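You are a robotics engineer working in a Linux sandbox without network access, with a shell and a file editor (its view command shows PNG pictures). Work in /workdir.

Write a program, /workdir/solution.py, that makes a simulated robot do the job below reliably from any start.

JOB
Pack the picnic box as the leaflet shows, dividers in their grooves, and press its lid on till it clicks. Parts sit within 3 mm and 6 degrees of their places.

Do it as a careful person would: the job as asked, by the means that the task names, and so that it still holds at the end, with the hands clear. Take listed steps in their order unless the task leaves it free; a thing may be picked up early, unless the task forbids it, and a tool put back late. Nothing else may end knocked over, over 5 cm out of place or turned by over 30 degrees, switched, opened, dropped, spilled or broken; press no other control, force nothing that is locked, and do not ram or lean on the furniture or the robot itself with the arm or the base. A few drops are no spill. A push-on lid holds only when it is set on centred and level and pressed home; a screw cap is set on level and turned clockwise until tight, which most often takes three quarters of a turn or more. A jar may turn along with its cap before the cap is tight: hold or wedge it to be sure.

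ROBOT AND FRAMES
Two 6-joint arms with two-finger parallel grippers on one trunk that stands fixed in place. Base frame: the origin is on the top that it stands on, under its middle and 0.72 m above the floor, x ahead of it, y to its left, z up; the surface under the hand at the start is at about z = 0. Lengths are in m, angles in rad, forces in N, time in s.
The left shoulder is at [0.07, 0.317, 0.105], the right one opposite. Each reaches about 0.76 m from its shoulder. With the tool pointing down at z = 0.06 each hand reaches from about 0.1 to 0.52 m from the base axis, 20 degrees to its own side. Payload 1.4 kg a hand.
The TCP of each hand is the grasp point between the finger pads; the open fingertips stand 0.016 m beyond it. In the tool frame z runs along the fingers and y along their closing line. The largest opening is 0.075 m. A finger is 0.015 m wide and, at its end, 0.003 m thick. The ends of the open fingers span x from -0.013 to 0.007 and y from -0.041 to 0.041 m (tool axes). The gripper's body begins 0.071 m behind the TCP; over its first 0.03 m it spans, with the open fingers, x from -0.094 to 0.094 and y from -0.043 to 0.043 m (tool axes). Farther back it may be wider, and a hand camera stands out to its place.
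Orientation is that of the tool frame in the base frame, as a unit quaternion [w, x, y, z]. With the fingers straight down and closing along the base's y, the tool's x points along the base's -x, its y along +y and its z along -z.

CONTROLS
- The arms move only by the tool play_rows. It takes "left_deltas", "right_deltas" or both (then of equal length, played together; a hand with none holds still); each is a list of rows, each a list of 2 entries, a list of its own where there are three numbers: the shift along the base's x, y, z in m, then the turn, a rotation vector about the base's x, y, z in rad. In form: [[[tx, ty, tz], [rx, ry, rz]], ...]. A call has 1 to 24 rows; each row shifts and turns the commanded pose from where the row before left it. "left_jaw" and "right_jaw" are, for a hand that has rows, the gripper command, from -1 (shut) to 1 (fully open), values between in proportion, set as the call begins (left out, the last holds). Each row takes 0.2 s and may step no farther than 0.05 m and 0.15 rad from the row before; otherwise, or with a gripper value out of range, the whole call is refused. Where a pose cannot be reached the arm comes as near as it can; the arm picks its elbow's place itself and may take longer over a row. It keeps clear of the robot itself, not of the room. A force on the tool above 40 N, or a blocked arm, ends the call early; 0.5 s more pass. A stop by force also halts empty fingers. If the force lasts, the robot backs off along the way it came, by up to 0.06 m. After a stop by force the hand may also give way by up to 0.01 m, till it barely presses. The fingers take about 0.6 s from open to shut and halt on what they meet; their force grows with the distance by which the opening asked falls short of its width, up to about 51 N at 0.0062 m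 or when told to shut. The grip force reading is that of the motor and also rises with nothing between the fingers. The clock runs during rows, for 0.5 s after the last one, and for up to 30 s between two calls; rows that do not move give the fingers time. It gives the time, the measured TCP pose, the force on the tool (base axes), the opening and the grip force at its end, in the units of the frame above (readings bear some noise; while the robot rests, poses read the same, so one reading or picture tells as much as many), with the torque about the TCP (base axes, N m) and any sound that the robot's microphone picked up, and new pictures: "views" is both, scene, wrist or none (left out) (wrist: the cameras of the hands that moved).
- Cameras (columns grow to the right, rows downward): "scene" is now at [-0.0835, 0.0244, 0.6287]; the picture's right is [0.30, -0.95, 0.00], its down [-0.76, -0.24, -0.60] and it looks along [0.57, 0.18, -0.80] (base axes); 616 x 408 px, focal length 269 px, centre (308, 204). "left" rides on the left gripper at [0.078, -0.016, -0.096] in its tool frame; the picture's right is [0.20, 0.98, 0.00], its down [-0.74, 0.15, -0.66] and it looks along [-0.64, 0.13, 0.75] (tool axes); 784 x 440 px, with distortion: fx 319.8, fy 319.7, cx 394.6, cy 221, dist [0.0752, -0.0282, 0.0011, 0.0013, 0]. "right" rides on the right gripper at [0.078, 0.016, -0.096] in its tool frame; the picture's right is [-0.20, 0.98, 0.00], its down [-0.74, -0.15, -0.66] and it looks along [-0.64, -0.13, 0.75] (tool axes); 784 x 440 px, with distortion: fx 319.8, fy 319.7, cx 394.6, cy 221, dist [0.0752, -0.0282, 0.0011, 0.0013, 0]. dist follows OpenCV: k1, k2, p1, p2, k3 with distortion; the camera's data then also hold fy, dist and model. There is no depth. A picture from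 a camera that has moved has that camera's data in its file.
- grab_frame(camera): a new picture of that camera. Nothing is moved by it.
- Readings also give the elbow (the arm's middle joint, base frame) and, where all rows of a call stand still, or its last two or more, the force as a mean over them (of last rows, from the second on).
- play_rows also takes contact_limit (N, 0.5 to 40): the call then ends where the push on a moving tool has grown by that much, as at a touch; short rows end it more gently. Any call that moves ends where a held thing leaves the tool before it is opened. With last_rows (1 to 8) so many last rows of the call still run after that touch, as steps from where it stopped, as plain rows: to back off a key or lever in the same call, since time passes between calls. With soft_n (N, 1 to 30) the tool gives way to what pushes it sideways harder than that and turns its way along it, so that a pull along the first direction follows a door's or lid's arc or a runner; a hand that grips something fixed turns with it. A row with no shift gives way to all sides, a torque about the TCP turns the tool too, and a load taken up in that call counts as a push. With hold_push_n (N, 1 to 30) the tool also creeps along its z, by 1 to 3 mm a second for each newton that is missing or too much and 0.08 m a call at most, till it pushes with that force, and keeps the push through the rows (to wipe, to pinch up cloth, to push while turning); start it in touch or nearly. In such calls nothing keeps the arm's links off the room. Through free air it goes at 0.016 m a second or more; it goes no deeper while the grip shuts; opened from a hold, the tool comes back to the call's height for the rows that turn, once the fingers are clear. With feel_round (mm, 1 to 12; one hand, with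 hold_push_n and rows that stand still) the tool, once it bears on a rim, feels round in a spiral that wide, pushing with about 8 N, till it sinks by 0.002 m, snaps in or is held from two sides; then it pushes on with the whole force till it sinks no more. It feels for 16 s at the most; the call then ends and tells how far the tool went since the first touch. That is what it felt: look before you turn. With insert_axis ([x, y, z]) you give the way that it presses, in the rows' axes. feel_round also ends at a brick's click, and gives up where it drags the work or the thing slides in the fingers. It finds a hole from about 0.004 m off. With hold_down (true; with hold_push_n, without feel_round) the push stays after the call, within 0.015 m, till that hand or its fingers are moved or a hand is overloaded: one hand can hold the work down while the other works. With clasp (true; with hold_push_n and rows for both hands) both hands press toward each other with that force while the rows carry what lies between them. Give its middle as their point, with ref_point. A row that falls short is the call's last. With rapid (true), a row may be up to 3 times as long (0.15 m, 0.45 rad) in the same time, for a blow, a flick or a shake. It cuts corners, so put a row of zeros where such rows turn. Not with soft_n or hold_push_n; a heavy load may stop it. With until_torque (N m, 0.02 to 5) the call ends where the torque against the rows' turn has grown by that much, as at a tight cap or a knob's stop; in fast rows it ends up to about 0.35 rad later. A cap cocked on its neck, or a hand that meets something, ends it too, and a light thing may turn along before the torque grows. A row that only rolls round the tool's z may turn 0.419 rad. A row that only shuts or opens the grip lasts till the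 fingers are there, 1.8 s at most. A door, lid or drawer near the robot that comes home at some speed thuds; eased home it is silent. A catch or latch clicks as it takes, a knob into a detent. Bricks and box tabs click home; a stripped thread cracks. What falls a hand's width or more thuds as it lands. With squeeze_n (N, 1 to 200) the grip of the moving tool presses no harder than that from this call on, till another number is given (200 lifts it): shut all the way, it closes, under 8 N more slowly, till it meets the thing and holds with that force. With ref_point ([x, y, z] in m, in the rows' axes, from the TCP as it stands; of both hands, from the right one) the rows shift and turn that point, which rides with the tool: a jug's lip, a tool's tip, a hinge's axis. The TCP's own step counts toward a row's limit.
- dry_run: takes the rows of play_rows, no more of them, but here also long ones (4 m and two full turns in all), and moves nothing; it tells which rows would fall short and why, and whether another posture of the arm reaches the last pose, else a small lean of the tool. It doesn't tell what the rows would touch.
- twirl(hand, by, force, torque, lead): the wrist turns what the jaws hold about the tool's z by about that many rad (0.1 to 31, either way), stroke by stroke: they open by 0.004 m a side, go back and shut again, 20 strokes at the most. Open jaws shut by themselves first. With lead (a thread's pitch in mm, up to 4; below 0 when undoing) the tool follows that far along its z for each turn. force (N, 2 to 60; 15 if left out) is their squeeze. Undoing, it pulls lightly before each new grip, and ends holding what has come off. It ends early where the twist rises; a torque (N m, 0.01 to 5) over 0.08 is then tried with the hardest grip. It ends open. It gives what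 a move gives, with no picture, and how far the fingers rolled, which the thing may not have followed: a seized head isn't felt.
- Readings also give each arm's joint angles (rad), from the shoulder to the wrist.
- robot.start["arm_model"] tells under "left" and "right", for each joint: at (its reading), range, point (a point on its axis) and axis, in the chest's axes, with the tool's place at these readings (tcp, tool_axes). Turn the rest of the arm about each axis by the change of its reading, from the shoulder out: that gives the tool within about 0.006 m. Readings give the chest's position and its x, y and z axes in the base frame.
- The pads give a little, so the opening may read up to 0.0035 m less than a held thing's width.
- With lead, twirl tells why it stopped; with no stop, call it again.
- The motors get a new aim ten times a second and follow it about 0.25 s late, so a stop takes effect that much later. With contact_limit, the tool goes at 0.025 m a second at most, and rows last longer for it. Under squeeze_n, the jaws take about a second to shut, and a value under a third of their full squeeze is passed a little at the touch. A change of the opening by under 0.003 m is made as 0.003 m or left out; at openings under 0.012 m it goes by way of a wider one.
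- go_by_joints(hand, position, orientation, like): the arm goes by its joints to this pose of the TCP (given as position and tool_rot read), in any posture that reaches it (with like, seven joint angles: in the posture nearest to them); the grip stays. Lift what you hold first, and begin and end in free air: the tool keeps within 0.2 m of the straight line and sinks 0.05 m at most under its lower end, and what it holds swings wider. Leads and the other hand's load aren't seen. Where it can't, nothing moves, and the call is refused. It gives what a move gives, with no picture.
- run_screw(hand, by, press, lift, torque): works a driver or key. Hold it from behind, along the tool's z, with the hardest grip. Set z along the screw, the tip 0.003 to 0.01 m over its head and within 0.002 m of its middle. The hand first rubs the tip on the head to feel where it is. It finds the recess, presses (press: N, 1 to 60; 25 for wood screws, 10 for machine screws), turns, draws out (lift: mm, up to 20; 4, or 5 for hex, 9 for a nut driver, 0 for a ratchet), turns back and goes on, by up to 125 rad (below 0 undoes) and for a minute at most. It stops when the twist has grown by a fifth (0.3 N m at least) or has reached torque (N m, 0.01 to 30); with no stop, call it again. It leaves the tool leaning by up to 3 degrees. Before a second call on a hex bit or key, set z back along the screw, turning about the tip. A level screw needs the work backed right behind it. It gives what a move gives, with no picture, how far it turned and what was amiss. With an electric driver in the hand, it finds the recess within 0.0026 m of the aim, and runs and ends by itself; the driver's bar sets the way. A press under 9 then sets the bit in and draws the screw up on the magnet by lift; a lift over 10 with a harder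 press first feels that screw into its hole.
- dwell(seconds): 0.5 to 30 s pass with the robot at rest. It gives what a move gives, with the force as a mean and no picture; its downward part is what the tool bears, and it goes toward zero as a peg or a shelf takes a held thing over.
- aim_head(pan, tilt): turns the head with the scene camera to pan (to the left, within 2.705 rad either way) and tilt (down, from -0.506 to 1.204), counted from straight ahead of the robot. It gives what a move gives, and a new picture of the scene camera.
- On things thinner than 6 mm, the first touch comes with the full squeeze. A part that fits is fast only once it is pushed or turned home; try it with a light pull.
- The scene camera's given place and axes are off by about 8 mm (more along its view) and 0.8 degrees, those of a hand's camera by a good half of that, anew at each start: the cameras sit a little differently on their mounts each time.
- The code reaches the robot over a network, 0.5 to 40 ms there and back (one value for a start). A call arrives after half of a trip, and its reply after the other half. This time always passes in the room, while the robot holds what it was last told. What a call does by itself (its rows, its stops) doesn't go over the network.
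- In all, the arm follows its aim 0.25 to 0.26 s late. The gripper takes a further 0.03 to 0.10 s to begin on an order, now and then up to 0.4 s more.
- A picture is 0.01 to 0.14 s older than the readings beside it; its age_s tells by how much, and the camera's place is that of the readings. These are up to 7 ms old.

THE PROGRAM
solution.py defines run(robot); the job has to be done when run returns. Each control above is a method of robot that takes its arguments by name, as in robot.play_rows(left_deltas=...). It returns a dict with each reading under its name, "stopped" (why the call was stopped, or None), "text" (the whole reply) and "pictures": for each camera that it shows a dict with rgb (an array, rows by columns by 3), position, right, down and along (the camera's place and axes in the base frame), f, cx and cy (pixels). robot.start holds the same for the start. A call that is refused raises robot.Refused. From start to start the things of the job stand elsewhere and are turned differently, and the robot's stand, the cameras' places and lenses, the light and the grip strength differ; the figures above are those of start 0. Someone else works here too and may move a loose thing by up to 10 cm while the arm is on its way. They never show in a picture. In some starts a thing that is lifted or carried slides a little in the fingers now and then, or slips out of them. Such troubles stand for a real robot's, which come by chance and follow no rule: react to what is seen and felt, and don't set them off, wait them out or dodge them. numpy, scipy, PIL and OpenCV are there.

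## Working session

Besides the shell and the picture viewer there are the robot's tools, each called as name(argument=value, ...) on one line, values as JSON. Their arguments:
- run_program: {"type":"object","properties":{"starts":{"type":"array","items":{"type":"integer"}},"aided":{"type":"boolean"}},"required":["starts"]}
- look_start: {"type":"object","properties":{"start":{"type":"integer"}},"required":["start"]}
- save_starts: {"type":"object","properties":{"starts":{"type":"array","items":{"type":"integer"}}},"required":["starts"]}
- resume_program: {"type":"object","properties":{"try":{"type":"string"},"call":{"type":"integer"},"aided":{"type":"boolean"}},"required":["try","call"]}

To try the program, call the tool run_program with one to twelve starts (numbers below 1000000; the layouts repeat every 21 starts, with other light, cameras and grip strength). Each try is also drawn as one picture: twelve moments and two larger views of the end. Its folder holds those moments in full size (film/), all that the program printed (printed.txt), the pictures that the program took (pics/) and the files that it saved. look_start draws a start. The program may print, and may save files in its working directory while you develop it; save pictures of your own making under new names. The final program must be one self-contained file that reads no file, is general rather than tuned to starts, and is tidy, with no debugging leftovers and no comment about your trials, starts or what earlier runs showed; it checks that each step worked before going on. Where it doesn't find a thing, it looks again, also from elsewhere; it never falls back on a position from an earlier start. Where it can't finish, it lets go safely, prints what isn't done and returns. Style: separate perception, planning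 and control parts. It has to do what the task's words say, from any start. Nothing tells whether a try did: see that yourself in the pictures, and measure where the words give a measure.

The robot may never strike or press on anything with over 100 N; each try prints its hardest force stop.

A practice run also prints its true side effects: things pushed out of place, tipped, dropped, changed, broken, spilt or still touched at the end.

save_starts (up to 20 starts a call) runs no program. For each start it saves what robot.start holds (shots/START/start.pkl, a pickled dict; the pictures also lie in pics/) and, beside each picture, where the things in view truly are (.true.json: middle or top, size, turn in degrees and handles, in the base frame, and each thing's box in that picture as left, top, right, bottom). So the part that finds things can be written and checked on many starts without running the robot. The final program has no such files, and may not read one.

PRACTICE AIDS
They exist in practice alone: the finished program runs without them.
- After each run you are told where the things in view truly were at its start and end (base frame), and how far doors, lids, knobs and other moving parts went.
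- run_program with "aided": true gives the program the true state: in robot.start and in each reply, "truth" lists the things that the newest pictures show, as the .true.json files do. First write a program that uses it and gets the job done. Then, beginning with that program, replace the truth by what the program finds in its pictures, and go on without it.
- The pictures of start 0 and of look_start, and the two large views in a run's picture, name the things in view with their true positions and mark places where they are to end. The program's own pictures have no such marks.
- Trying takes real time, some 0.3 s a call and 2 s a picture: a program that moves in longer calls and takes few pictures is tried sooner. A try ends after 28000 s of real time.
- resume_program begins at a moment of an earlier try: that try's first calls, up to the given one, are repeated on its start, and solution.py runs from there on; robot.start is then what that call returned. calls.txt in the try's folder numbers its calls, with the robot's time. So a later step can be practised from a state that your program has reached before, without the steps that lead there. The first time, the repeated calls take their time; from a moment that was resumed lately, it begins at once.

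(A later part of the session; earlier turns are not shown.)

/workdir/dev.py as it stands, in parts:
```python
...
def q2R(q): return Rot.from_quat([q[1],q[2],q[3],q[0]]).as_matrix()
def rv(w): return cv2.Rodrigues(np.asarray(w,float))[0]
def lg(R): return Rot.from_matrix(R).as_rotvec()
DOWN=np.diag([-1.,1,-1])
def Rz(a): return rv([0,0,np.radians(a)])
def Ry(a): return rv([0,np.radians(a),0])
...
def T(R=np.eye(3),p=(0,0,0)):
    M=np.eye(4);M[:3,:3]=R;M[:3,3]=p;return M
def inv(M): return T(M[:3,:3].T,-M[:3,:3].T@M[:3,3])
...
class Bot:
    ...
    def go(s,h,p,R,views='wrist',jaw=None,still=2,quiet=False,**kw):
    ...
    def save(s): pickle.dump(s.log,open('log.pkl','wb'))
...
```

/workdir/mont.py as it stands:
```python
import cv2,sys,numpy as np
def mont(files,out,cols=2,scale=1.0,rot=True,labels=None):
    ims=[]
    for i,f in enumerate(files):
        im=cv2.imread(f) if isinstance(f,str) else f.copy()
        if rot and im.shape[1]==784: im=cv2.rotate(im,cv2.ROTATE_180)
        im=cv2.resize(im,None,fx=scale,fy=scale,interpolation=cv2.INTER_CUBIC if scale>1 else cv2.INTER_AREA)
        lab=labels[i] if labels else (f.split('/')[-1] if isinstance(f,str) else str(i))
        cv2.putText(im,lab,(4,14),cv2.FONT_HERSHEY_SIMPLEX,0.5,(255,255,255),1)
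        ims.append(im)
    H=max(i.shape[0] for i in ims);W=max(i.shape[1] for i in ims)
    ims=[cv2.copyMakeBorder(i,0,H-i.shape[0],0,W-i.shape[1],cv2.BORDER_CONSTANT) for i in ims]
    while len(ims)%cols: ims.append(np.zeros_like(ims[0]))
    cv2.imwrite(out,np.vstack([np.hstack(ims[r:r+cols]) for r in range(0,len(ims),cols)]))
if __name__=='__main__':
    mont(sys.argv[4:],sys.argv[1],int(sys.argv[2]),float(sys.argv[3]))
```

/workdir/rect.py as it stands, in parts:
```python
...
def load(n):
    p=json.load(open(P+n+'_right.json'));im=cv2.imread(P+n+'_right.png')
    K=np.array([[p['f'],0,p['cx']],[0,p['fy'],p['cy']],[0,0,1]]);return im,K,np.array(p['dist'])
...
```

```bash
cd /workdir
python3 - <<'E'
import cv2,numpy as np
from mont import mont
P='runs/004_start5/pics/'
r=lambda n:cv2.rotate(cv2.imread(P+n),cv2.ROTATE_180)
mont([r('013_right.png')[260:440,520:784],r('006_right.png')[200:380,0:264],r('006_right.png')[140:320,360:624],r('010_right.png')[260:440,420:684],r('018_right.png')[140:320,100:364],r('018_right.png')[160:340,330:594]],'v/a.png',2,3)
E
```

```text
(no output)
```

View /workdir/v/a.png

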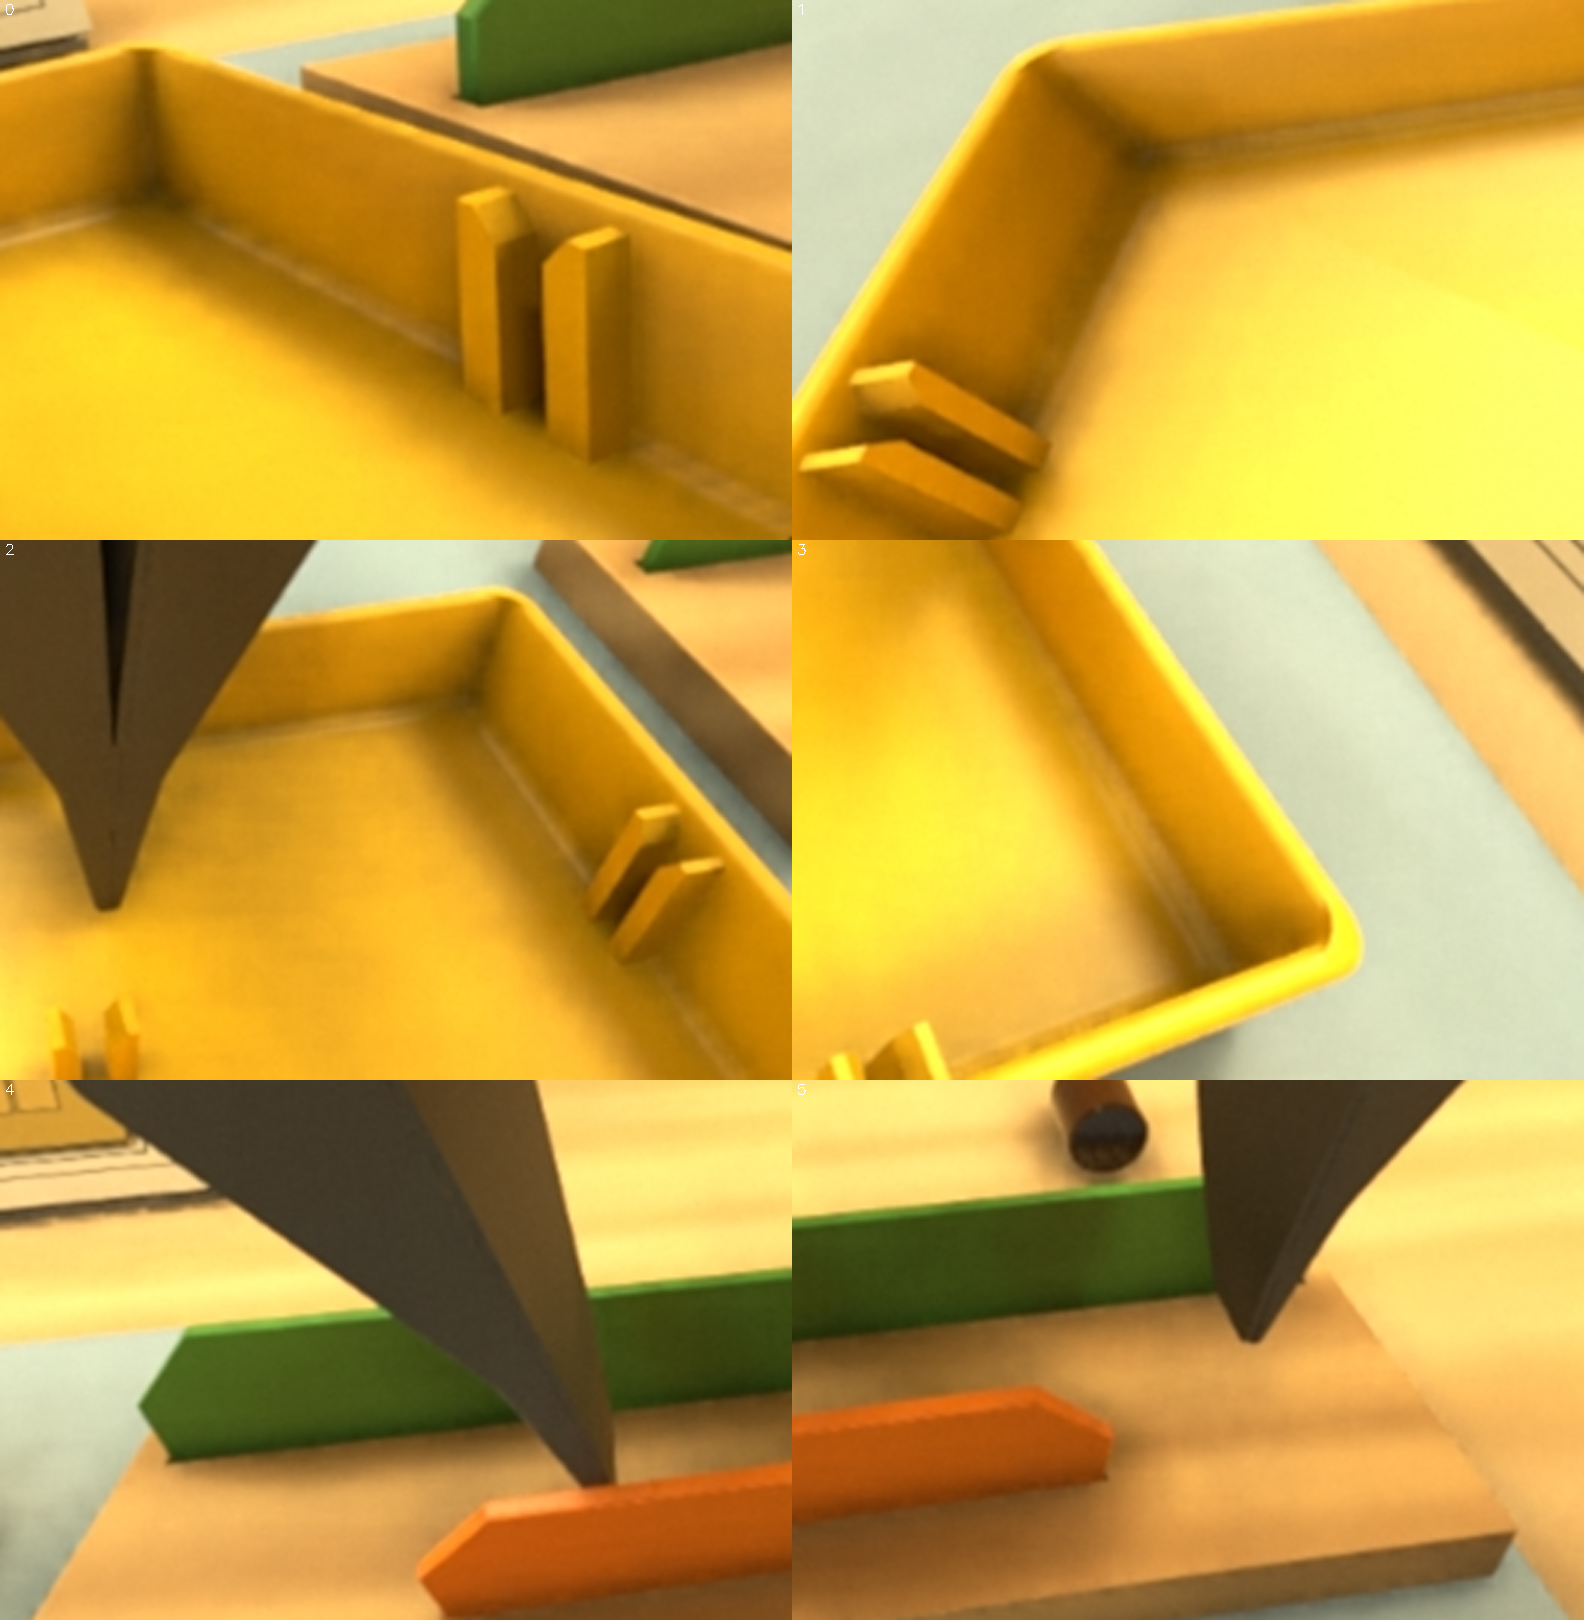

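```bash
cd /workdir; cat > fit0.py <<'E'
from dev import *
from scipy.optimize import least_squares
def rrect(a,b,r,z,n=5):
    t=np.linspace(0,np.pi/2,n);o=[]
    for k,(sx,sy) in enumerate([(1,1),(-1,1),(-1,-1),(1,-1)]):
        o.append(np.c_[sx*(a-r)+r*np.cos(t+k*np.pi/2),sy*(b-r)+r*np.sin(t+k*np.pi/2),0*t+z])
    return np.vstack(o)
def rbox(a,b,r,z0,z1,e0,e1):
    o=[]
    for t in np.linspace(0,np.pi/2,4):
        d=e0*(1-np.cos(t));o.append(rrect(a-d,b-d,max(r-d,1e-4),z0+e0*(1-np.sin(t))))
        d=e1*(1-np.cos(t));o.append(rrect(a-d,b-d,max(r-d,1e-4),z1-e1*(1-np.sin(t))))
    return np.vstack(o)
class Pic:
    def __init__(s,p):
        s.rgb=p['rgb'].astype('f4'); s.f=np.array([p['f'],p.get('fy',p['f'])]); s.c=np.array([p['cx'],p['cy']]); s.d=np.array(p.get('dist',np.zeros(5)))
        U,_,V=np.linalg.svd(np.array([p['right'],p['down'],p['along']]).T); s.T=T(U@V,p['position'])
    def pix(s,x):
        k1,k2,p1,p2,k3=s.d; r2=np.minimum((x**2).sum(-1),2.5); a,b=x[...,0],x[...,1]
        g=1+r2*(k1+r2*(k2+r2*k3))
        return np.stack([a*g+2*p1*a*b+p2*(r2+2*a*a),b*g+p1*(r2+2*b*b)+2*p2*a*b],-1)*s.f+s.c+OFF
    def proj(s,X): return s.pix(X[...,:2]/X[...,2:])
OFF=0.0
def ap(M,X): return X@M[:3,:3].T+M[:3,3]
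def contour(pic,V,M,step=6):
    X=ap(M,V);ok=X[:,2]>0.01;V=V[ok];X=X[ok];x=X[:,:2]/X[:,2:]
    h=cv2.convexHull(x.astype('f4'),returnPoints=False).ravel();h=np.r_[h,h[0]]
    L=np.r_[0,np.cumsum(np.linalg.norm(np.diff(x[h],axis=0),axis=1))]*pic.f[0]
    s=np.arange(0,L[-1],step);i=np.searchsorted(L,s,'right')-1;t=((s-L[i])/(L[i+1]-L[i]))[:,None]
    a,b=h[i],h[i+1];w=t/X[b,2:]/((1-t)/X[a,2:]+t/X[b,2:])
    P=V[a]*(1-w)+V[b]*w; xs=x[a]*(1-t)+x[b]*t; d=x[b]-x[a]; d/=np.linalg.norm(d,axis=1)[:,None]
    uv=pic.pix(xs);d=pic.pix(xs+1e-3*d)-uv;n=np.c_[d[:,1],-d[:,0]];n/=np.linalg.norm(n,axis=1)[:,None]
    H,W=pic.rgb.shape[:2];ok=(uv[:,0]>4)&(uv[:,0]<W-5)&(uv[:,1]>4)&(uv[:,1]<H-5)&((xs**2).sum(1)<2.2)
    return P[ok],uv[ok],n[ok]
def sample(im,uv,n,s):
    q=(uv[:,None]+n[:,None]*s[None,:,None]).astype('f4')
    return cv2.remap(im,q[...,0],q[...,1],cv2.INTER_LINEAR,borderMode=cv2.BORDER_REPLICATE)
def measure(pic,uv,n,L):
    c=pic.rgb; y=(c[...,0]-c[...,2])/(c.max(2)+10); dark=cv2.dilate((c.max(2)<125).astype('f4'),np.ones((3,3)))
    s=np.arange(-L-3,L+3.01,0.5);pr=sample(y,uv,n,s);dk=sample(dark,uv,n,s)
    k=5;sc=(pr[:,:-2*k]-pr[:,2*k:])*(pr[:,:-2*k]>0.45)*(pr[:,2*k:]<0.3)*(dk[:,:-2*k]+dk[:,2*k:]==0)
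    ss=s[k:-k];j=np.argmax(sc*(1-0.3*(ss/L)**2),1);e=ss[j];ok=sc[np.arange(len(j)),j]>0.25
    for it in range(2):
        s=np.arange(-2.5,2.51,0.5);pr=sample(c[...,2].copy(),uv+n*e[:,None],n,s)
        g=np.clip(np.diff(pr,axis=1),0,None);g=np.clip(g-0.3*g.max(1,keepdims=True),0,None)+1e-6;e=e+(g*(s[:-1]+.25)).sum(1)/g.sum(1)
    return uv+n*e[:,None],ok
def step(x): return T(rv(x[3:]),x[:3])
def fitbox(pic,V,M):
    for L in(40,25,12,6,4,3):
        P,uv,n=contour(pic,V,M);q,ok=measure(pic,uv,n,L);P,q,n=P[ok],q[ok],n[ok]
        f=lambda x:np.r_[((pic.proj(ap(M@step(x),P))-q)*n).sum(1),x*(30 if L>20 else 1)]
        r=least_squares(f,np.zeros(6),loss='cauchy',f_scale=L/8,x_scale=[1e-3]*3+[1e-2]*3);M=M@step(r.x)
    return M,r.fun[:-6],q,np.sqrt(np.diag(np.linalg.inv(r.jac.T@r.jac)))*0.3,(P,q,n)
BOX=rbox(.095,.069,.005,0,.026,.001,.001)
if __name__=='__main__':
    from mont import mont
    log=pickle.load(open('runs/005_start5/log.pkl','rb'));B=T(Rz(-90),[.36,-.102,.006]);ims=[];out=[]
    for r in log[12:]:
        if not r['pictures']: continue
        pic=Pic(r['pictures']['right']);M,res,q,sd,ms=fitbox(pic,BOX,inv(pic.T)@B)
        C=B@inv(M);A=T(q2R(r['right_tool_rot']),r['right_position']);At=C@inv(pic.T)@A
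        print(len(res),round(np.median(abs(res)),2),'cam',np.round((C[:3,3]-pic.T[:3,3])*1e3,1),'tcp',np.round((At[:3,3]-A[:3,3])*1e3,1),'rot',np.round(np.degrees(lg(C[:3,:3]@pic.T[:3,:3].T)),2),'sd',(sd[:3]*1e3).round(1),np.degrees(sd[3:]).round(2),np.round(np.array(r['right_joint angles'])[J],2))
        im=cv2.cvtColor(r['pictures']['right']['rgb'],cv2.COLOR_RGB2BGR)
        for u in contour(pic,BOX,M,3)[1]: cv2.circle(im,(int(u[0]),int(u[1])),0,(255,0,0))
        for u in q: cv2.circle(im,(int(u[0]),int(u[1])),1,(0,0,255))
        ims.append(im);out.append((r,M,ms))
    mont(ims[:6],'v/a.png',2,1); pickle.dump(out,open('v/cal5.pkl','wb'))
E
python3 fit0.py
```

```text
118 0.08 cam [-5.5  3.5 -0. ] tcp [-2.1  5.3  4.4] rot [ 0.63 -2.74  0.67] sd [0.2 0.1 0.1] [0.17 0.16 0.14] [ 0.58  0.56  1.26  1.18  1.54 -0.09]
97 0.09 cam [-7.1  5.9 -2.1] tcp [-2.8  8.4  1.8] rot [ 1.05 -2.67  0.57] sd [0.2 0.1 0.1] [0.18 0.14 0.09] [ 0.69  0.66  1.1   1.46  1.78 -0.25]
116 0.08 cam [-5.6  4.2  0.8] tcp [-2.9  6.   5.4] rot [ 0.22 -2.63  0.91] sd [0.  0.1 0. ] [0.06 0.06 0.04] [0.51 0.2  1.72 0.92 1.41 0.2 ]
69 0.09 cam [-7.1  6.8  4.7] tcp [-2.3  8.5  6.7] rot [ 0.57 -2.68  0.87] sd [0.  0.2 0.2] [0.26 0.1  0.11] [0.67 0.21 1.75 1.04 1.79 1.59]
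77 0.08 cam [-6.4  8.3  1.1] tcp [-2.5  9.6  4.1] rot [ 0.48 -2.77  0.53] sd [0.3 0.3 0.1] [0.26 0.29 0.32] [0.69 0.29 1.46 1.37 1.88 1.3 ]
93 0.1 cam [-8.   8.2  0.8] tcp [-4.9  9.6  5.8] rot [ 0.21 -2.7   0.67] sd [0.1 0.1 0.1] [0.13 0.09 0.08] [0.63 0.23 1.55 1.09 1.71 0.45]
93 0.09 cam [-4.6  3.2  0.7] tcp [-0.8  4.8  5.1] rot [ 0.29 -2.66  0.71] sd [0.1 0.1 0.2] [0.18 0.12 0.09] [0.4  0.39 1.38 1.2  1.52 0.32]
76 0.1 cam [-7.   4.9  5.6] tcp [-4.4  5.1  7.1] rot [ 0.05 -2.85  0.18] sd [0.1 0.1 0.2] [0.12 0.21 0.09] [ 0.66  0.25  1.56  0.95  1.44 -0.96]
86 0.08 cam [-6.3  8.9  3.6] tcp [-2.5  9.9  7.3] rot [-0.2  -2.42  0.83] sd [0.4 0.2 0.2] [0.21 0.21 0.21] [0.55 0.21 1.73 0.91 1.82 1.22]
81 0.1 cam [-4.4  2.9  2.7] tcp [-3.   4.5  6.1] rot [ 0.73 -2.33  0.78] sd [0.3 0.1 0.1] [0.16 0.22 0.16] [ 0.6   0.19  1.61  1.04  1.49 -0.66]
64 0.1 cam [-24.5 -10.7   7.6] tcp [-10.5  -2.4   6.3] rot [ 3.63 -5.5   4.08] sd [0.3 0.6 0.3] [0.4  0.32 0.36] [0.63 0.21 1.75 1.14 1.71 1.71]
81 0.08 cam [ 3.8 -3.4 -1.5] tcp [2.6 2.4 2.6] rot [ 2.82 -0.98  2.25] sd [0.7 1.  0.6] [0.96 1.09 0.9 ] [ 0.68  0.59  1.25  1.43  1.39 -0.49]
104 0.13 cam [-7.8  2.7 -1.2] tcp [-1.9  4.4  2.9] rot [ 0.24 -3.29  1.03] sd [0.1 0.  0.1] [0.09 0.08 0.04] [0.35 0.43 1.47 1.22 1.31 0.5 ]
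88 0.1 cam [-8.3  7.3 -0.4] tcp [-4.4  9.4  2. ] rot [ 0.94 -2.32  0.5 ] sd [0.3 0.1 0.2] [0.2  0.18 0.11] [ 0.86  0.46  1.41  1.34  1.88 -0.73]
107 0.11 cam [-6.9  5.  -0.9] tcp [-1.8  7.2  3.2] rot [ 0.44 -2.95  1.07] sd [0.1 0.1 0.1] [0.09 0.1  0.06] [0.52 0.54 1.27 1.33 1.58 0.51]
108 0.12 cam [-6.9  5.4 -1.2] tcp [-1.6  7.6  3.1] rot [ 0.43 -3.08  1.1 ] sd [0.1 0.1 0.1] [0.08 0.09 0.05] [0.52 0.54 1.27 1.33 1.58 0.51]
108 0.11 cam [-7.   5.5 -1.1] tcp [-1.7  7.7  3.1] rot [ 0.4  -3.05  1.09] sd [0.1 0.1 0.1] [0.08 0.09 0.05] [0.52 0.54 1.27 1.33 1.58 0.51]
108 0.09 cam [-6.7  5.2 -1.3] tcp [-1.6  7.4  2.9] rot [ 0.41 -3.01  1.05] sd [0.1 0.1 0.1] [0.07 0.09 0.05] [0.51 0.55 1.26 1.33 1.58 0.51]
108 0.1 cam [-6.8  5.4 -1.2] tcp [-1.7  7.6  3. ] rot [ 0.41 -3.    1.07] sd [0.1 0.1 0.1] [0.08 0.09 0.05] [0.51 0.55 1.25 1.33 1.58 0.51]
108 0.11 cam [-6.7  5.5 -1.3] tcp [-1.6  7.7  2.8] rot [ 0.39 -2.95  1.06] sd [0.1 0.1 0.1] [0.08 0.09 0.06] [0.51 0.55 1.25 1.33 1.58 0.51]
107 0.12 cam [-6.6  4.8 -1.5] tcp [-1.4  7.   2.6] rot [ 0.44 -2.99  1.02] sd [0.1 0.1 0.1] [0.08 0.1  0.06] [0.51 0.55 1.26 1.33 1.58 0.51]
109 0.11 cam [-6.5  4.5 -1.8] tcp [-1.3  6.6  2.3] rot [ 0.37 -3.    0.99] sd [0.1 0.1 0.1] [0.08 0.1  0.06] [0.52 0.55 1.26 1.33 1.58 0.51]
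109 0.13 cam [-6.3  4.5 -1.8] tcp [-1.2  6.5  2.2] rot [ 0.39 -2.96  0.96] sd [0.1 0.1 0.1] [0.07 0.1  0.05] [0.52 0.55 1.27 1.33 1.58 0.51]
108 0.09 cam [-5.9  4.2 -1.7] tcp [-0.8  5.9  2.4] rot [ 0.36 -2.94  0.83] sd [0.1 0.1 0.1] [0.07 0.09 0.05] [0.52 0.54 1.27 1.33 1.58 0.51]
109 0.12 cam [-5.9  4.  -1.4] tcp [-0.7  5.7  2.8] rot [ 0.38 -3.04  0.78] sd [0.1 0.1 0.1] [0.07 0.09 0.05] [0.52 0.54 1.26 1.33 1.58 0.51]
109 0.13 cam [-5.8  4.  -1.3] tcp [-0.7  5.7  2.8] rot [ 0.38 -3.01  0.77] sd [0.1 0.1 0.1] [0.08 0.09 0.05] [0.52 0.54 1.26 1.33 1.58 0.51]
108 0.09 cam [-5.8  3.6 -1.4] tcp [-0.6  5.5  2.8] rot [ 0.46 -3.04  0.82] sd [0.1 0.1 0.1] [0.08 0.09 0.05] [0.52 0.54 1.26 1.33 1.58 0.52]
107 0.16 cam [-6.5  4.5 -1.4] tcp [-1.2  6.5  2.9] rot [ 0.44 -3.09  0.9 ] sd [0.1 0.1 0.1] [0.1  0.11 0.07] [0.52 0.55 1.26 1.33 1.58 0.52]
108 0.13 cam [-6.8  4.4 -1.3] tcp [-1.5  6.4  2.9] rot [ 0.45 -3.08  0.93] sd [0.1 0.1 0.1] [0.08 0.09 0.06] [0.52 0.54 1.27 1.33 1.58 0.52]
108 0.11 cam [-7.1  4.8 -2. ] tcp [-1.9  7.   2.2] rot [ 0.42 -3.01  1.04] sd [0.1 0.1 0. ] [0.07 0.1  0.05] [0.52 0.54 1.28 1.33 1.58 0.52]
109 0.12 cam [-7.   5.3 -1.7] tcp [-1.8  7.5  2.4] rot [ 0.44 -2.97  1.03] sd [0.1 0.1 0.1] [0.07 0.1  0.05] [0.52 0.54 1.28 1.33 1.58 0.52]
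108 0.11 cam [-7.2  5.1 -1.5] tcp [-1.9  7.3  2.7] rot [ 0.43 -3.04  1.03] sd [0.1 0.1 0.1] [0.08 0.1  0.06] [0.52 0.54 1.27 1.33 1.58 0.52]
108 0.12 cam [-6.7  5.4 -1.3] tcp [-1.7  7.5  2.7] rot [ 0.41 -2.91  0.99] sd [0.1 0.1 0.1] [0.08 0.09 0.05] [0.52 0.54 1.27 1.33 1.58 0.52]
107 0.12 cam [-6.8  5.2 -1.7] tcp [-1.7  7.4  2.4] rot [ 0.43 -2.96  1.03] sd [0.1 0.1 0.1] [0.08 0.1  0.05] [0.52 0.54 1.27 1.33 1.58 0.52]
107 0.12 cam [-6.8  5.4 -1.9] tcp [-1.6  7.3  2.3] rot [ 0.33 -3.02  1.  ] sd [0.1 0.1 0.1] [0.08 0.09 0.05] [0.52 0.54 1.27 1.34 1.58 0.52]
108 0.13 cam [-6.8  5.2 -1.9] tcp [-1.6  7.2  2.3] rot [ 0.36 -3.04  1.  ] sd [0.1 0.1 0.1] [0.08 0.1  0.06] [0.52 0.54 1.27 1.34 1.58 0.52]
108 0.13 cam [-6.9  5.  -1.8] tcp [-1.7  7.1  2.4] rot [ 0.4  -3.02  1.04] sd [0.1 0.1 0.1] [0.08 0.1  0.05] [0.52 0.54 1.27 1.34 1.58 0.52]
108 0.12 cam [-7.3  4.9 -1.6] tcp [-2.   7.1  2.6] rot [ 0.44 -3.05  1.04] sd [0.1 0.1 0.1] [0.08 0.1  0.05] [0.52 0.54 1.27 1.33 1.58 0.52]
109 0.12 cam [-6.6  5.  -1.6] tcp [-1.4  6.9  2.5] rot [ 0.36 -2.97  0.97] sd [0.1 0.1 0.1] [0.08 0.1  0.05] [0.52 0.54 1.28 1.33 1.58 0.52]
```

```bash
cd /workdir; cat > ba0.py <<'E'
from fit0 import *
out=pickle.load(open('v/cal5.pkl','rb'));out=[o for i,o in enumerate(out[:15]) if i not in(10,11)]
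log=pickle.load(open('runs/004_start5/log.pkl','rb'));B=T(Rz(-90),[.36,-.102,.006])
for r in log[1:3]:
    pic=Pic(r['pictures']['right']);M,res,q,sd,ms=fitbox(pic,BOX,inv(pic.T)@B);out.append((r,M,ms))
st=pickle.load(open('shots/5/start.pkl','rb'));k=Kin(st['arm_model']['right'])
MT=T(rv(np.radians([-29.54,-36.27,96.82])),[.0783,.016,-.0962])
def model(x,r,kind):
    q=np.array(r['right_joint angles'])[J];pic=Pic(r['pictures']['right'])
    A0=k.fk(q);A=pic.T@inv(MT)
    if 'j' in kind: A=k.fk(q+x[:6])@inv(A0)@A
    if 't' in kind: A=A@step(x[6:12])
    if 'w' in kind: A=T(rv(x[15:18])@A[:3,:3],A[:3,3]+x[12:15])
    return A@MT@step(x[18:24])
for kind in['j','t','w','jt','wt','jw']:
    pics=[Pic(o[0]['pictures']['right']) for o in out]
    def f(x):
        R=[x[:6]/0.05*.3,x[6:12]/np.r_[[.01]*3,[.05]*3]*.3,x[12:18]/np.r_[[.01]*3,[.05]*3]*.3,x[18:24]/np.r_[[.004]*3,[.008]*3]*.3]
        for i,(r,M,(P,q,n)) in enumerate(out):
            d=x[24+6*i:30+6*i];C=model(x,r,kind);C=T(rv(d[3:])@C[:3,:3],C[:3,3]+d[:3])
            R+=[d/np.r_[[.001]*3,[.003]*3]*.3,((pics[i].proj(ap(inv(C)@B,P))-q)*n).sum(1)]
        return np.concatenate(R)
    s=least_squares(f,np.zeros(24+6*len(out)),loss='soft_l1',f_scale=.5,x_scale=1e-3,max_nfev=15);x=s.x;d=x[24:].reshape(-1,6)
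    print(kind,round(s.cost,1),'dq',np.degrees(x[:6]).round(2),'\n  tool',(x[6:9]*1e3).round(1),np.degrees(x[9:12]).round(2),'world',(x[12:15]*1e3).round(1),np.degrees(x[15:18]).round(2),'cam',(x[18:21]*1e3).round(1),np.degrees(x[21:24]).round(2),'\n  rms',(d[:,:3].std(0)*1e3).round(2),np.degrees(d[:,3:].std(0)).round(2))
E
python3 ba0.py
```

```text
j 245.6 dq [ 0.37 -0.22 -0.41 -0.44  0.04 -0.12] 
  tool [-0.  0.  0.] [ 0.  0. -0.] world [-0.  0.  0.] [-0.  0. -0.] cam [ 2.6 -0.  -1.6] [-0.23  0.06 -0.13] 
  rms [1.16 1.56 1.29] [0.03 0.01 0.01]
t 446.4 dq [0. 0. 0. 0. 0. 0.] 
  tool [-1.2  2.9 -1.7] [ 0.08 -0.31 -0.15] world [-0. -0. -0.] [-0. -0.  0.] cam [ 3.1  1.6 -0.9] [-0.33  0.1  -0.12] 
  rms [2.91 3.16 1.74] [0.05 0.03 0.03]
w 255.8 dq [0. 0. 0. 0. 0. 0.] 
  tool [0. 0. 0.] [0. 0. 0.] world [2.2 6.  0.6] [ 0.03 -0.58  0.17] cam [ 1.9  1.3 -3.3] [-0.43  0.09 -0.17] 
  rms [1.   1.9  1.94] [0.04 0.02 0.03]
jt 223.8 dq [ 0.33 -0.2  -0.4  -0.43  0.01 -0.1 ] 
  tool [ 0.3  1.6 -0.8] [ 0.07 -0.17 -0.1 ] world [ 0. -0.  0.] [-0.  0. -0.] cam [ 1.5  0.  -1. ] [-0.18  0.05 -0.1 ] 
  rms [1.17 1.51 1.21] [0.02 0.01 0.01]
wt 305.6 dq [0. 0. 0. 0. 0. 0.] 
  tool [ 0.2  1.1 -2.1] [ 0.07 -0.21 -0.1 ] world [2.7 6.  0.2] [ 0.02 -0.33  0.1 ] cam [ 1.1  1.1 -1.8] [-0.23  0.05 -0.1 ] 
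  rms [0.96 1.71 1.83] [0.03 0.02 0.02]
jw 82.5 dq [ 0.24 -0.47 -0.51 -0.56  0.21 -0.2 ] 
  tool [ 0. -0.  0.] [0. 0. 0.] world [-3.5  2.6 -2.4] [-0.02 -0.57  0.16] cam [ 1.  -0.4 -2.6] [-0.42  0.12 -0.17] 
  rms [0.85 1.17 1.2 ] [0.05 0.02 0.05]
```

```bash
cd /workdir; cat > ba0.py <<'E'
from fit0 import *
np.set_printoptions(linewidth=200,suppress=True)
MT=T(rv(np.radians([-29.54,-36.27,96.82])),[.0783,.016,-.0962])
def skew(v): return np.array([[0,-v[2],v[1]],[v[2],0,-v[0]],[-v[1],v[0],0]])
def obs(r,h,k,B,M,ms,MT):
    pic=Pic(r['pictures'][h]);P,q,n=ms;C=B@inv(M);A=pic.T@inv(MT);At=C@inv(MT)
    y=np.r_[At[:3,3]-A[:3,3],lg(At[:3,:3]@A[:3,:3].T)]
    def f(d): 
        A2=T(rv(d[3:])@At[:3,:3],At[:3,3]+d[:3]);return ((pic.proj(ap(inv(A2@MT)@B,P))-q)*n).sum(1)
    r0=f(np.zeros(6));Jm=np.array([(f(e*1e-5)-r0)/1e-5 for e in np.eye(6)]).T[abs(r0)<.6]
    S=np.linalg.inv(Jm.T@Jm)*.5**2
    qq=np.array(r[h+'_joint angles'])[J];F,p,a=k.fk(qq,True);R=A[:3,:3]
    Jq=np.vstack([np.cross(a,F[:3,3]-p).T,a.T]);Z=np.zeros((3,3))
    Jt=np.block([[R,Z],[Z,R]]);Jc=np.block([[R,-skew(A[:3,3]-pic.T[:3,3])@R],[Z,R]])
    coms=[(p[1]+p[2])/2,(p[2]+p[3])/2,p[3],p[4]*.6+F[:3,3]*.4];ms_=[1.2,1.0,.4,1.2];first=[1,2,3,5]
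    tau=np.array([sum(m*np.cross(c-p[j],[0,0,-9.8])@a[j] for c,m,fj in zip(coms,ms_,first) if j<=fj) for j in range(6)])
    return dict(y=y,S=S,j=Jq,t=Jt,c=Jc,w=np.eye(6),g=Jq*tau,tau=tau,q=qq,A=A)
pri=dict(j=np.ones(6)*.05,t=np.r_[[.01]*3,[.05]*3],w=np.r_[[.01]*3,[.05]*3],c=np.r_[[.003]*3,[.006]*3],g=np.ones(6)*.01)
def solve(O,kind,bl=.002,show=False):
    P=np.concatenate([pri[c] for c in kind]);H=np.diag(1/P**2);g=0;ll=0
    for o in O:
        o['X']=np.hstack([o[c] for c in kind]);o['W']=np.linalg.inv(o['S']+o['j']@o['j'].T*bl**2+np.diag(np.r_[[.0003]*3,[.001]*3]**2))
        H=H+o['X'].T@o['W']@o['X'];g=g+o['X'].T@o['W']@o['y']
    x=np.linalg.solve(H,g);res=np.array([o['y']-o['X']@x for o in O]);chi=sum(r@o['W']@r for r,o in zip(res,O))+(x**2/P**2).sum()
    print(kind,'chi',round(chi,1),'ev',round(chi+np.linalg.slogdet(H*P*P[:,None])[1],1),'rms',(np.sqrt((res[:,:3]**2).mean(0))*1e3).round(2),np.degrees(np.sqrt((res[:,3:]**2).mean(0))).round(2))
    for i,c in enumerate(kind):
        v=x[6*i:6*i+6];print('    ',c,np.degrees(v).round(2) if c in 'jg' else ((v[:3]*1e3).round(1),np.degrees(v[3:]).round(2)))
    if show:
        for r,o in zip(res,O): print((r[:3]*1e3).round(1),np.degrees(r[3:]).round(2),'dq',np.degrees(np.linalg.solve(o['j'].T@o['W']@o['j']+np.eye(6)/.01**2,o['j'].T@o['W']@r)).round(2),o['q'].round(2))
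if __name__=='__main__':
    out=pickle.load(open('v/cal5.pkl','rb'));out=[o for i,o in enumerate(out[:15]) if i not in(10,11)]
    log=pickle.load(open('runs/004_start5/log.pkl','rb'));B=T(Rz(-90),[.36,-.102,.006])
    for r in log[1:3]:
        pic=Pic(r['pictures']['right']);M,res,q,sd,ms=fitbox(pic,BOX,inv(pic.T)@B);out.append((r,M,ms))
    st=pickle.load(open('shots/5/start.pkl','rb'));k=Kin(st['arm_model']['right'])
    O=[obs(r,'right',k,B,M,ms,MT) for r,M,ms in out]
    for kind in['jc','tc','wc','jtc','jwc','jgc','jgwc']: solve(O,kind,show=kind=='jgc')
E
python3 ba0.py
```

```text
jc chi 238.6 ev 305.4 rms [0.73 1.49 1.54] [0.44 0.27 0.31]
     j [ 1.27 -1.47  2.05 -2.81  0.89  0.3 ]
     c (array([ 2. ,  0.7, -4.6]), array([-0.04, -0.4 , -0.  ]))
tc chi 1191.7 ev 1239.9 rms [2.06 4.9  2.91] [1.05 1.44 0.51]
     t (array([ 1.4,  4.1, -2.4]), array([ 0.13, -1.86, -0.57]))
     c (array([ 0.1,  0.4, -0.2]), array([-0.01, -0.03, -0.01]))
wc chi 216.5 ev 282.4 rms [0.9  1.61 1.65] [0.29 0.21 0.27]
     w (array([-2.8,  6.2, -2.2]), array([ 0.38, -2.48,  0.57]))
     c (array([-0.8,  0.5, -6.2]), array([-0.04, -0.29, -0.22]))
jtc chi 234.4 ev 317.6 rms [0.74 1.48 1.54] [0.45 0.28 0.31]
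     j [ 1.26 -1.43  2.08 -2.86  0.88 -0.05]
     t (array([ 1.3,  1. , -5.1]), array([-0.04, -0.41,  0.34]))
     c (array([ 0.1,  0.1, -0.5]), array([-0.  , -0.01,  0.  ]))
jwc chi 88.3 ev 179.2 rms [0.75 0.92 0.47] [0.24 0.26 0.23]
     j [ 0.39  0.49 -1.21 -1.57  0.39 -0.86]
     w (array([-10.4,  -0.8,  -1.4]), array([-0.39, -0.52, -0.45]))
     c (array([ 0.7,  1.3, -3.9]), array([-0.12, -0.04, -0.04]))
jgc chi 188.3 ev 266.7 rms [0.72 1.5  0.65] [0.48 0.28 0.3 ]
     j [ 1.28 -2.33  5.03 -2.73  0.91  0.29]
     g [ 0.    0.09 -0.62  0.92  0.83  0.15]
     c (array([ 2.4,  0.6, -2.7]), array([-0.07, -0.25,  0.  ]))
[ 0.5 -1.3 -0.4] [-0.08 -0.25 -0.21] dq [-0.16 -0.16  0.32 -0.26  0.11 -0.02] [ 0.58  0.56  1.26  1.18  1.54 -0.09]
[-0.9  0.6 -1.3] [-0.1  -0.28 -0.53] dq [ 0.04 -0.01  0.28 -0.24  0.02  0.48] [ 0.69  0.66  1.1   1.46  1.78 -0.25]
[0.5 1.4 0.1] [-0.26  0.05  0.24] dq [ 0.24  0.33 -0.46  0.25  0.18 -0.06] [0.51 0.2  1.72 0.92 1.41 0.2 ]
[0.2 0.4 0.6] [-0.07 -0.03  0.01] dq [ 0.09 -0.01 -0.11  0.08  0.09  0.03] [0.67 0.21 1.75 1.04 1.79 1.59]
[-0.3  1.   0.1] [-0.36 -0.05 -0.51] dq [ 0.18 -0.09  0.07  0.13  0.19  0.47] [0.69 0.29 1.46 1.37 1.88 1.3 ]
[-1.1  3.1  0. ] [-0.67 -0.06 -0.12] dq [ 0.7   0.28 -0.36  0.34  0.66  0.56] [0.63 0.23 1.55 1.09 1.71 0.45]
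[ 1.1 -1.8  0.4] [ 0.17  0.06 -0.1 ] dq [-0.34 -0.   -0.07  0.04 -0.16 -0.19] [0.4  0.39 1.38 1.2  1.52 0.32]
[-1.   1.4 -0.6] [-1.   -0.74 -0.59] dq [ 0.54  0.    0.2  -0.28  1.14  0.59] [ 0.66  0.25  1.56  0.95  1.44 -0.96]
[0.4 1.5 0.2] [-0.64  0.25  0.09] dq [ 0.22  0.11 -0.25  0.23  0.24 -0.22] [0.55 0.21 1.73 0.91 1.82 1.22]
[-0.1  0.6 -0.2] [-0.25  0.04 -0.02] dq [ 0.09  0.15 -0.14  0.11  0.11  0.03] [ 0.6   0.19  1.61  1.04  1.49 -0.66]
[-0.2 -0.9  0.3] [ 0.51 -0.5   0.12] dq [-0.19 -0.44  0.55 -0.52 -0.25 -0.28] [0.35 0.43 1.47 1.22 1.31 0.5 ]
[-1.5  3.  -1.8] [-0.77 -0.3  -0.58] dq [ 0.32  0.52 -0.34  0.28  0.18  0.68] [ 0.86  0.46  1.41  1.34  1.88 -0.73]
[-0.2 -0.1  0.1] [ 0.1  -0.19  0.08] dq [ 0.02 -0.17  0.23 -0.21  0.03 -0.04] [0.52 0.54 1.27 1.33 1.58 0.51]
[-0.5 -0.8  0.5] [ 0.45 -0.04  0.08] dq [-0.18 -0.22  0.23 -0.1  -0.33 -0.21] [0.44 0.52 1.19 1.43 1.56 0.44]
[ 0.2 -0.9 -0.2] [ 0.48  0.15 -0.04] dq [-0.29 -0.06  0.16 -0.12 -0.45 -0.23] [0.42 0.6  1.3  1.24 1.56 0.43]
jgwc chi 74.3 ev 175.4 rms [0.63 0.94 0.45] [0.19 0.21 0.22]
     j [ 0.45  0.92 -0.08 -1.16  0.47 -0.95]
     g [ 0.   -0.03 -0.27  0.79  0.3   0.18]
     w (array([-9.3, -0.2, -1.3]), array([-0.05, -0.87, -0.59]))
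     c (array([ 0.8,  1.3, -3.1]), array([-0.1 ,  0.01, -0.04]))
```

```bash
cd /workdir
cat > solution.py <<'E'
import sys; sys.path.insert(0,'/workdir')
from dev import *
def run(robot):
    b=Bot(robot)
    for j in(1,.6,.2,-.2,-.6,-1,1):
        b.go('right',[0.36,-0.15,0.10],DOWN,jaw=j,still=4)
    b.go('right',[0.30,-0.10,0.17],Rz(50)@Ry(-45)@DOWN,views='none')
    for yaw,jaw in((-40,1),(-85,1),(-130,1),(5,1),(50,1),(50,-1),(-40,-1),(-130,-1)):
        b.go('left',[0.37,0.02,0.10],Rz(yaw)@DOWN,jaw=jaw,views='wrist',still=4)
        r=robot.grab_frame(camera='right');b.log.append(r)
    print(r.keys())
    b.go('left',[0.30,0.2,0.10],DOWN,jaw=1,views='none')
    b.go('right',[0.30,-0.2,0.12],DOWN,views='none')
    b.go('right',[0.31,-0.31,0.075],Rz(21)@DOWN)
    b.go('right',[0.30,-0.32,0.075],Rz(90)@Ry(-20)@DOWN)
    b.go('right',[0.33,-0.30,0.075],Rz(-40)@Ry(-30)@DOWN)
    b.go('right',[0.32,-0.43,0.07],Rz(-60)@Ry(-20)@DOWN)
    b.go('right',[0.24,-0.27,0.07],Rz(0)@DOWN)
    b.go('right',[0.26,-0.27,0.05],Rz(0)@Ry(-25)@DOWN)
    b.go('right',[0.40,-0.33,0.11],Rz(0)@Ry(-5)@DOWN)
    b.go('right',[0.42,-0.31,0.10],Rz(90)@Ry(-5)@DOWN)
    b.go('right',[0.43,-0.31,0.075],Rz(-90)@Ry(-5)@DOWN)
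    b.go('right',[0.51,-0.39,0.075],Rz(-20)@Ry(-25)@DOWN)
    b.go('right',[0.30,-0.2,0.12],DOWN,views='none')
    b.go('right',[0.15,-0.11,0.08],Rz(40)@DOWN)
    b.go('left',[0.38,0.24,0.11],DOWN)
    b.go('left',[0.38,0.24,0.10],Rz(-90)@DOWN)
    b.go('left',[0.38,0.24,0.085],Rz(-45)@Ry(-30)@DOWN)
    b.go('left',[0.40,0.24,0.09],Rz(0)@Ry(-40)@DOWN)
    b.go('left',[0.25,0.21,0.07],Rz(0)@DOWN)
    b.go('left',[0.13,0.07,0.06],Rz(-80)@DOWN)
    b.save()
E
```

```text
(no output)
```

run_program(starts=[26])

```text
start 26: the program ran to its end; ended at 93 s after 43 calls; force stops 0; side effects: none; picture: runs/006_start26/film.png
truly, at the start (base frame, m): seaweed rice roll middle [0.221, 0.355, 0.021], turned 28.0 degrees; long divider middle [0.445, -0.325, 0.026], turned -90.0 degrees; short divider middle [0.405, -0.325, 0.026], turned -90.0 degrees; sauce bottle middle [0.498, -0.394, 0.026], turned -116.0 degrees; seaweed rice roll middle [0.184, 0.224, 0.018], turned 80.0 degrees; seaweed rice roll middle [0.255, 0.21, 0.021], turned -90.0 degrees; seaweed rice roll middle [0.141, 0.006, 0.015], turned -156.0 degrees; fluted cup middle [0.092, 0.073, 0.011], turned 175.0 degrees; rice cake middle [0.214, -0.232, 0.022], turned -10.0 degrees; fluted cup middle [0.105, -0.114, 0.011], turned -135.0 degrees; rice cake middle [0.219, -0.304, 0.022], turned -40.0 degrees; omelette slice middle [0.331, -0.309, 0.021], turned 21.0 degrees; omelette slice middle [0.315, -0.445, 0.018], turned 162.0 degrees; snap lid middle [0.385, 0.24, 0.031], turned -90.0 degrees; picnic box middle [0.36, -0.102, 0.019], turned -90.0 degrees; picnic lunch kit board middle [0.35, -0.03, 0.009], turned -90.0 degrees
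truly, at the end (base frame, m): seaweed rice roll middle [0.221, 0.355, 0.021], turned 28.0 degrees; long divider middle [0.445, -0.325, 0.026], turned -90.0 degrees; short divider middle [0.405, -0.325, 0.026], turned -90.0 degrees; sauce bottle middle [0.498, -0.394, 0.026], turned -116.0 degrees; seaweed rice roll middle [0.184, 0.224, 0.018], turned 80.0 degrees; seaweed rice roll middle [0.255, 0.21, 0.021], turned -90.0 degrees; seaweed rice roll middle [0.141, 0.006, 0.015], turned -156.0 degrees; fluted cup middle [0.092, 0.073, 0.011], turned 175.0 degrees; rice cake middle [0.214, -0.232, 0.022], turned -10.0 degrees; fluted cup middle [0.105, -0.114, 0.011], turned -135.0 degrees; rice cake middle [0.219, -0.304, 0.022], turned -40.0 degrees; omelette slice middle [0.331, -0.309, 0.021], turned 21.0 degrees; omelette slice middle [0.315, -0.445, 0.018], turned 162.0 degrees; snap lid middle [0.385, 0.24, 0.031], turned -90.0 degrees; picnic box middle [0.36, -0.102, 0.019], turned -90.0 degrees; picnic lunch kit board middle [0.35, -0.03, 0.009], turned -90.0 degrees
37 0.02 0.1 ] err [-0.1 -0.6  1.5] [-0.1  -0.23 -0.53] None 25.8 [-0.9, 1.8, -0.7] []
left [0.37 0.02 0.1 ] err [-0.5 -0.4 -1.3] [ 0.1   0.05 -0.46] None 28.3 [-0.5, -1.4, 0.2] []
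left [0.37 0.02 0.1 ] err [-0.7 -0.7 -1.4] [ 0.21  0.1  -0.31] None 30.5 [0.5, 0.2, -0.6] []
unreachable [0.37, 0.02, 0.1]
left [0.37 0.02 0.1 ] err [-1.1  1.1 -1.7] [0.1  0.05 0.16] None 37.1 [1.8, -2.4, -0.8] []
dict_keys(['stopped', 'text', 'taken', 'pictures'])
left [0.3 0.2 0.1] err [-0.7  0.1  0.5] [ 0.11  0.34 -0.57] None 41.6 [1.4, 0.5, 0.7] []
right [ 0.3  -0.2   0.12] err [-0.1 -0.5  1. ] [ 0.   -0.23  0.46] None 44.3 [-1.8, -0.2, -0.5] []
right [ 0.31  -0.31   0.075] err [ 0.7 -0.2  0.1] [-0.25  0.07 -0.13] None 46.0 [0.9, 0.4, 0.3] []
right [ 0.3   -0.32   0.075] err [ 0.7 -1.2 -0.7] [-0.38 -0.05 -0.17] None 49.0 [1.7, -0.1, 0.9] []
right [ 0.33  -0.3    0.075] err [-0.8  0.3 -0.4] [0.   0.45 0.39] None 53.6 [0.5, 0.0, 0.0] []
right [ 0.32 -0.43  0.07] err [ 0.  -1.2  0.5] [-0.36 -0.15 -0.12] None 55.3 [-2.0, 0.2, -0.4] []
right [ 0.24 -0.27  0.07] err [-1.3 -1.2  0.7] [-0.34 -0.34 -0.34] None 57.9 [0.6, 0.1, 0.0] []
right [ 0.26 -0.27  0.05] err [-1.2 -0.3  0.7] [0.06 0.04 0.25] None 59.6 [-0.3, 0.7, 1.0] []
right [ 0.4  -0.33  0.11] err [-1.3 -2.   0.5] [-0.45 -0.39 -0.13] None 61.8 [-2.7, 0.9, -1.6] []
right [ 0.42 -0.31  0.1 ] err [ 1.  -1.4 -0.1] [-0.14 -0.31 -0.26] None 65.2 [0.5, -0.1, 1.0] []
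right [ 0.43  -0.31   0.075] err [-1.   0.1  1.5] [0.3  0.19 0.72] None 71.3 [-1.2, -0.2, -1.0] []
right [ 0.51  -0.39   0.075] err [-2.4  0.8  0.5] [-0.05  0.13 -0.43] None 74.3 [-2.0, 0.5, 0.0] []
right [ 0.3  -0.2   0.12] err [ 0.4 -1.2  0.3] [-0.23 -0.46  0.46] None 77.2 [2.4, 0.5, -0.2] []
right [ 0.15 -0.11  0.08] err [-2.3 -1.1 -0.2] [-0.04  0.11  0.35] None 79.4 [1.0, 0.5, 0.1] []
left [0.38 0.24 0.11] err [0.3 0.4 0.6] [ 0.11 -0.34  0.23] None 80.9 [-2.3, 1.0, -0.1] []
left [0.38 0.24 0.1 ] err [-0.9  0.6 -1. ] [-0.    0.16  0.16] None 84.3 [1.4, -0.1, 0.0] []
left [0.38  0.24  0.085] err [-0.9  1.8 -0.6] [ 0.62 -0.02 -0.38] None 86.8 [2.0, -0.6, 0.6] []
left [0.4  0.24 0.09] err [-1.1  0.9 -0.2] [-0.03  0.27 -0.25] None 89.2 [2.4, -0.3, 0.5] []
left [0.25 0.21 0.07] err [0.1 2.  0.2] [ 0.23 -0.34  0.  ] None 91.3 [-1.1, 0.8, -0.2] []
left [0.13 0.07 0.06] err [60.7 45.9  3.9] [ 0.31  0.19 30.56] None 93.3 [-1.4, 0.0, -0.3] ['left hand out of reach, approached as far as the arm can:row 7 (row 7: the arm would meet the other arm; short by 0.017 m and 0.122 rad)']
```

```bash
cd /workdir; python3 - <<'E'
from dev import *
from mont import mont
log=pickle.load(open('runs/006_start26/log.pkl','rb'))
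g=lambda i,c:cv2.cvtColor(log[i]['pictures'][c]['rgb'],cv2.COLOR_RGB2BGR)
ii=[i for i,r in enumerate(log) if 'taken' in r];print(ii)
mont([cv2.rotate(g(i,'right'),cv2.ROTATE_180)[100:440,130:650] for i in ii[:6]]+[cv2.rotate(g(i,'right'),cv2.ROTATE_180)[0:340,130:650] for i in (1,3,6)],'v/a.png',3,1,labels=[str(i) for i in ii[:6]+[1,3,6]])
ii=[i for i,r in enumerate(log) if i>ii[-1] and r['pictures']];print(ii)
ims=[cv2.rotate(g(i,log[i]['hand']),cv2.ROTATE_180)[140:440,130:650] for i in ii]
mont(ims[:15],'v/b.png',3,1,labels=[str(i) for i in ii])
E
```

```text
[9, 10, 12, 14, 16, 18, 19, 21]
[24, 25, 26, 27, 28, 29, 30, 31, 32, 33, 35, 36, 37, 38, 39, 40, 41]
```

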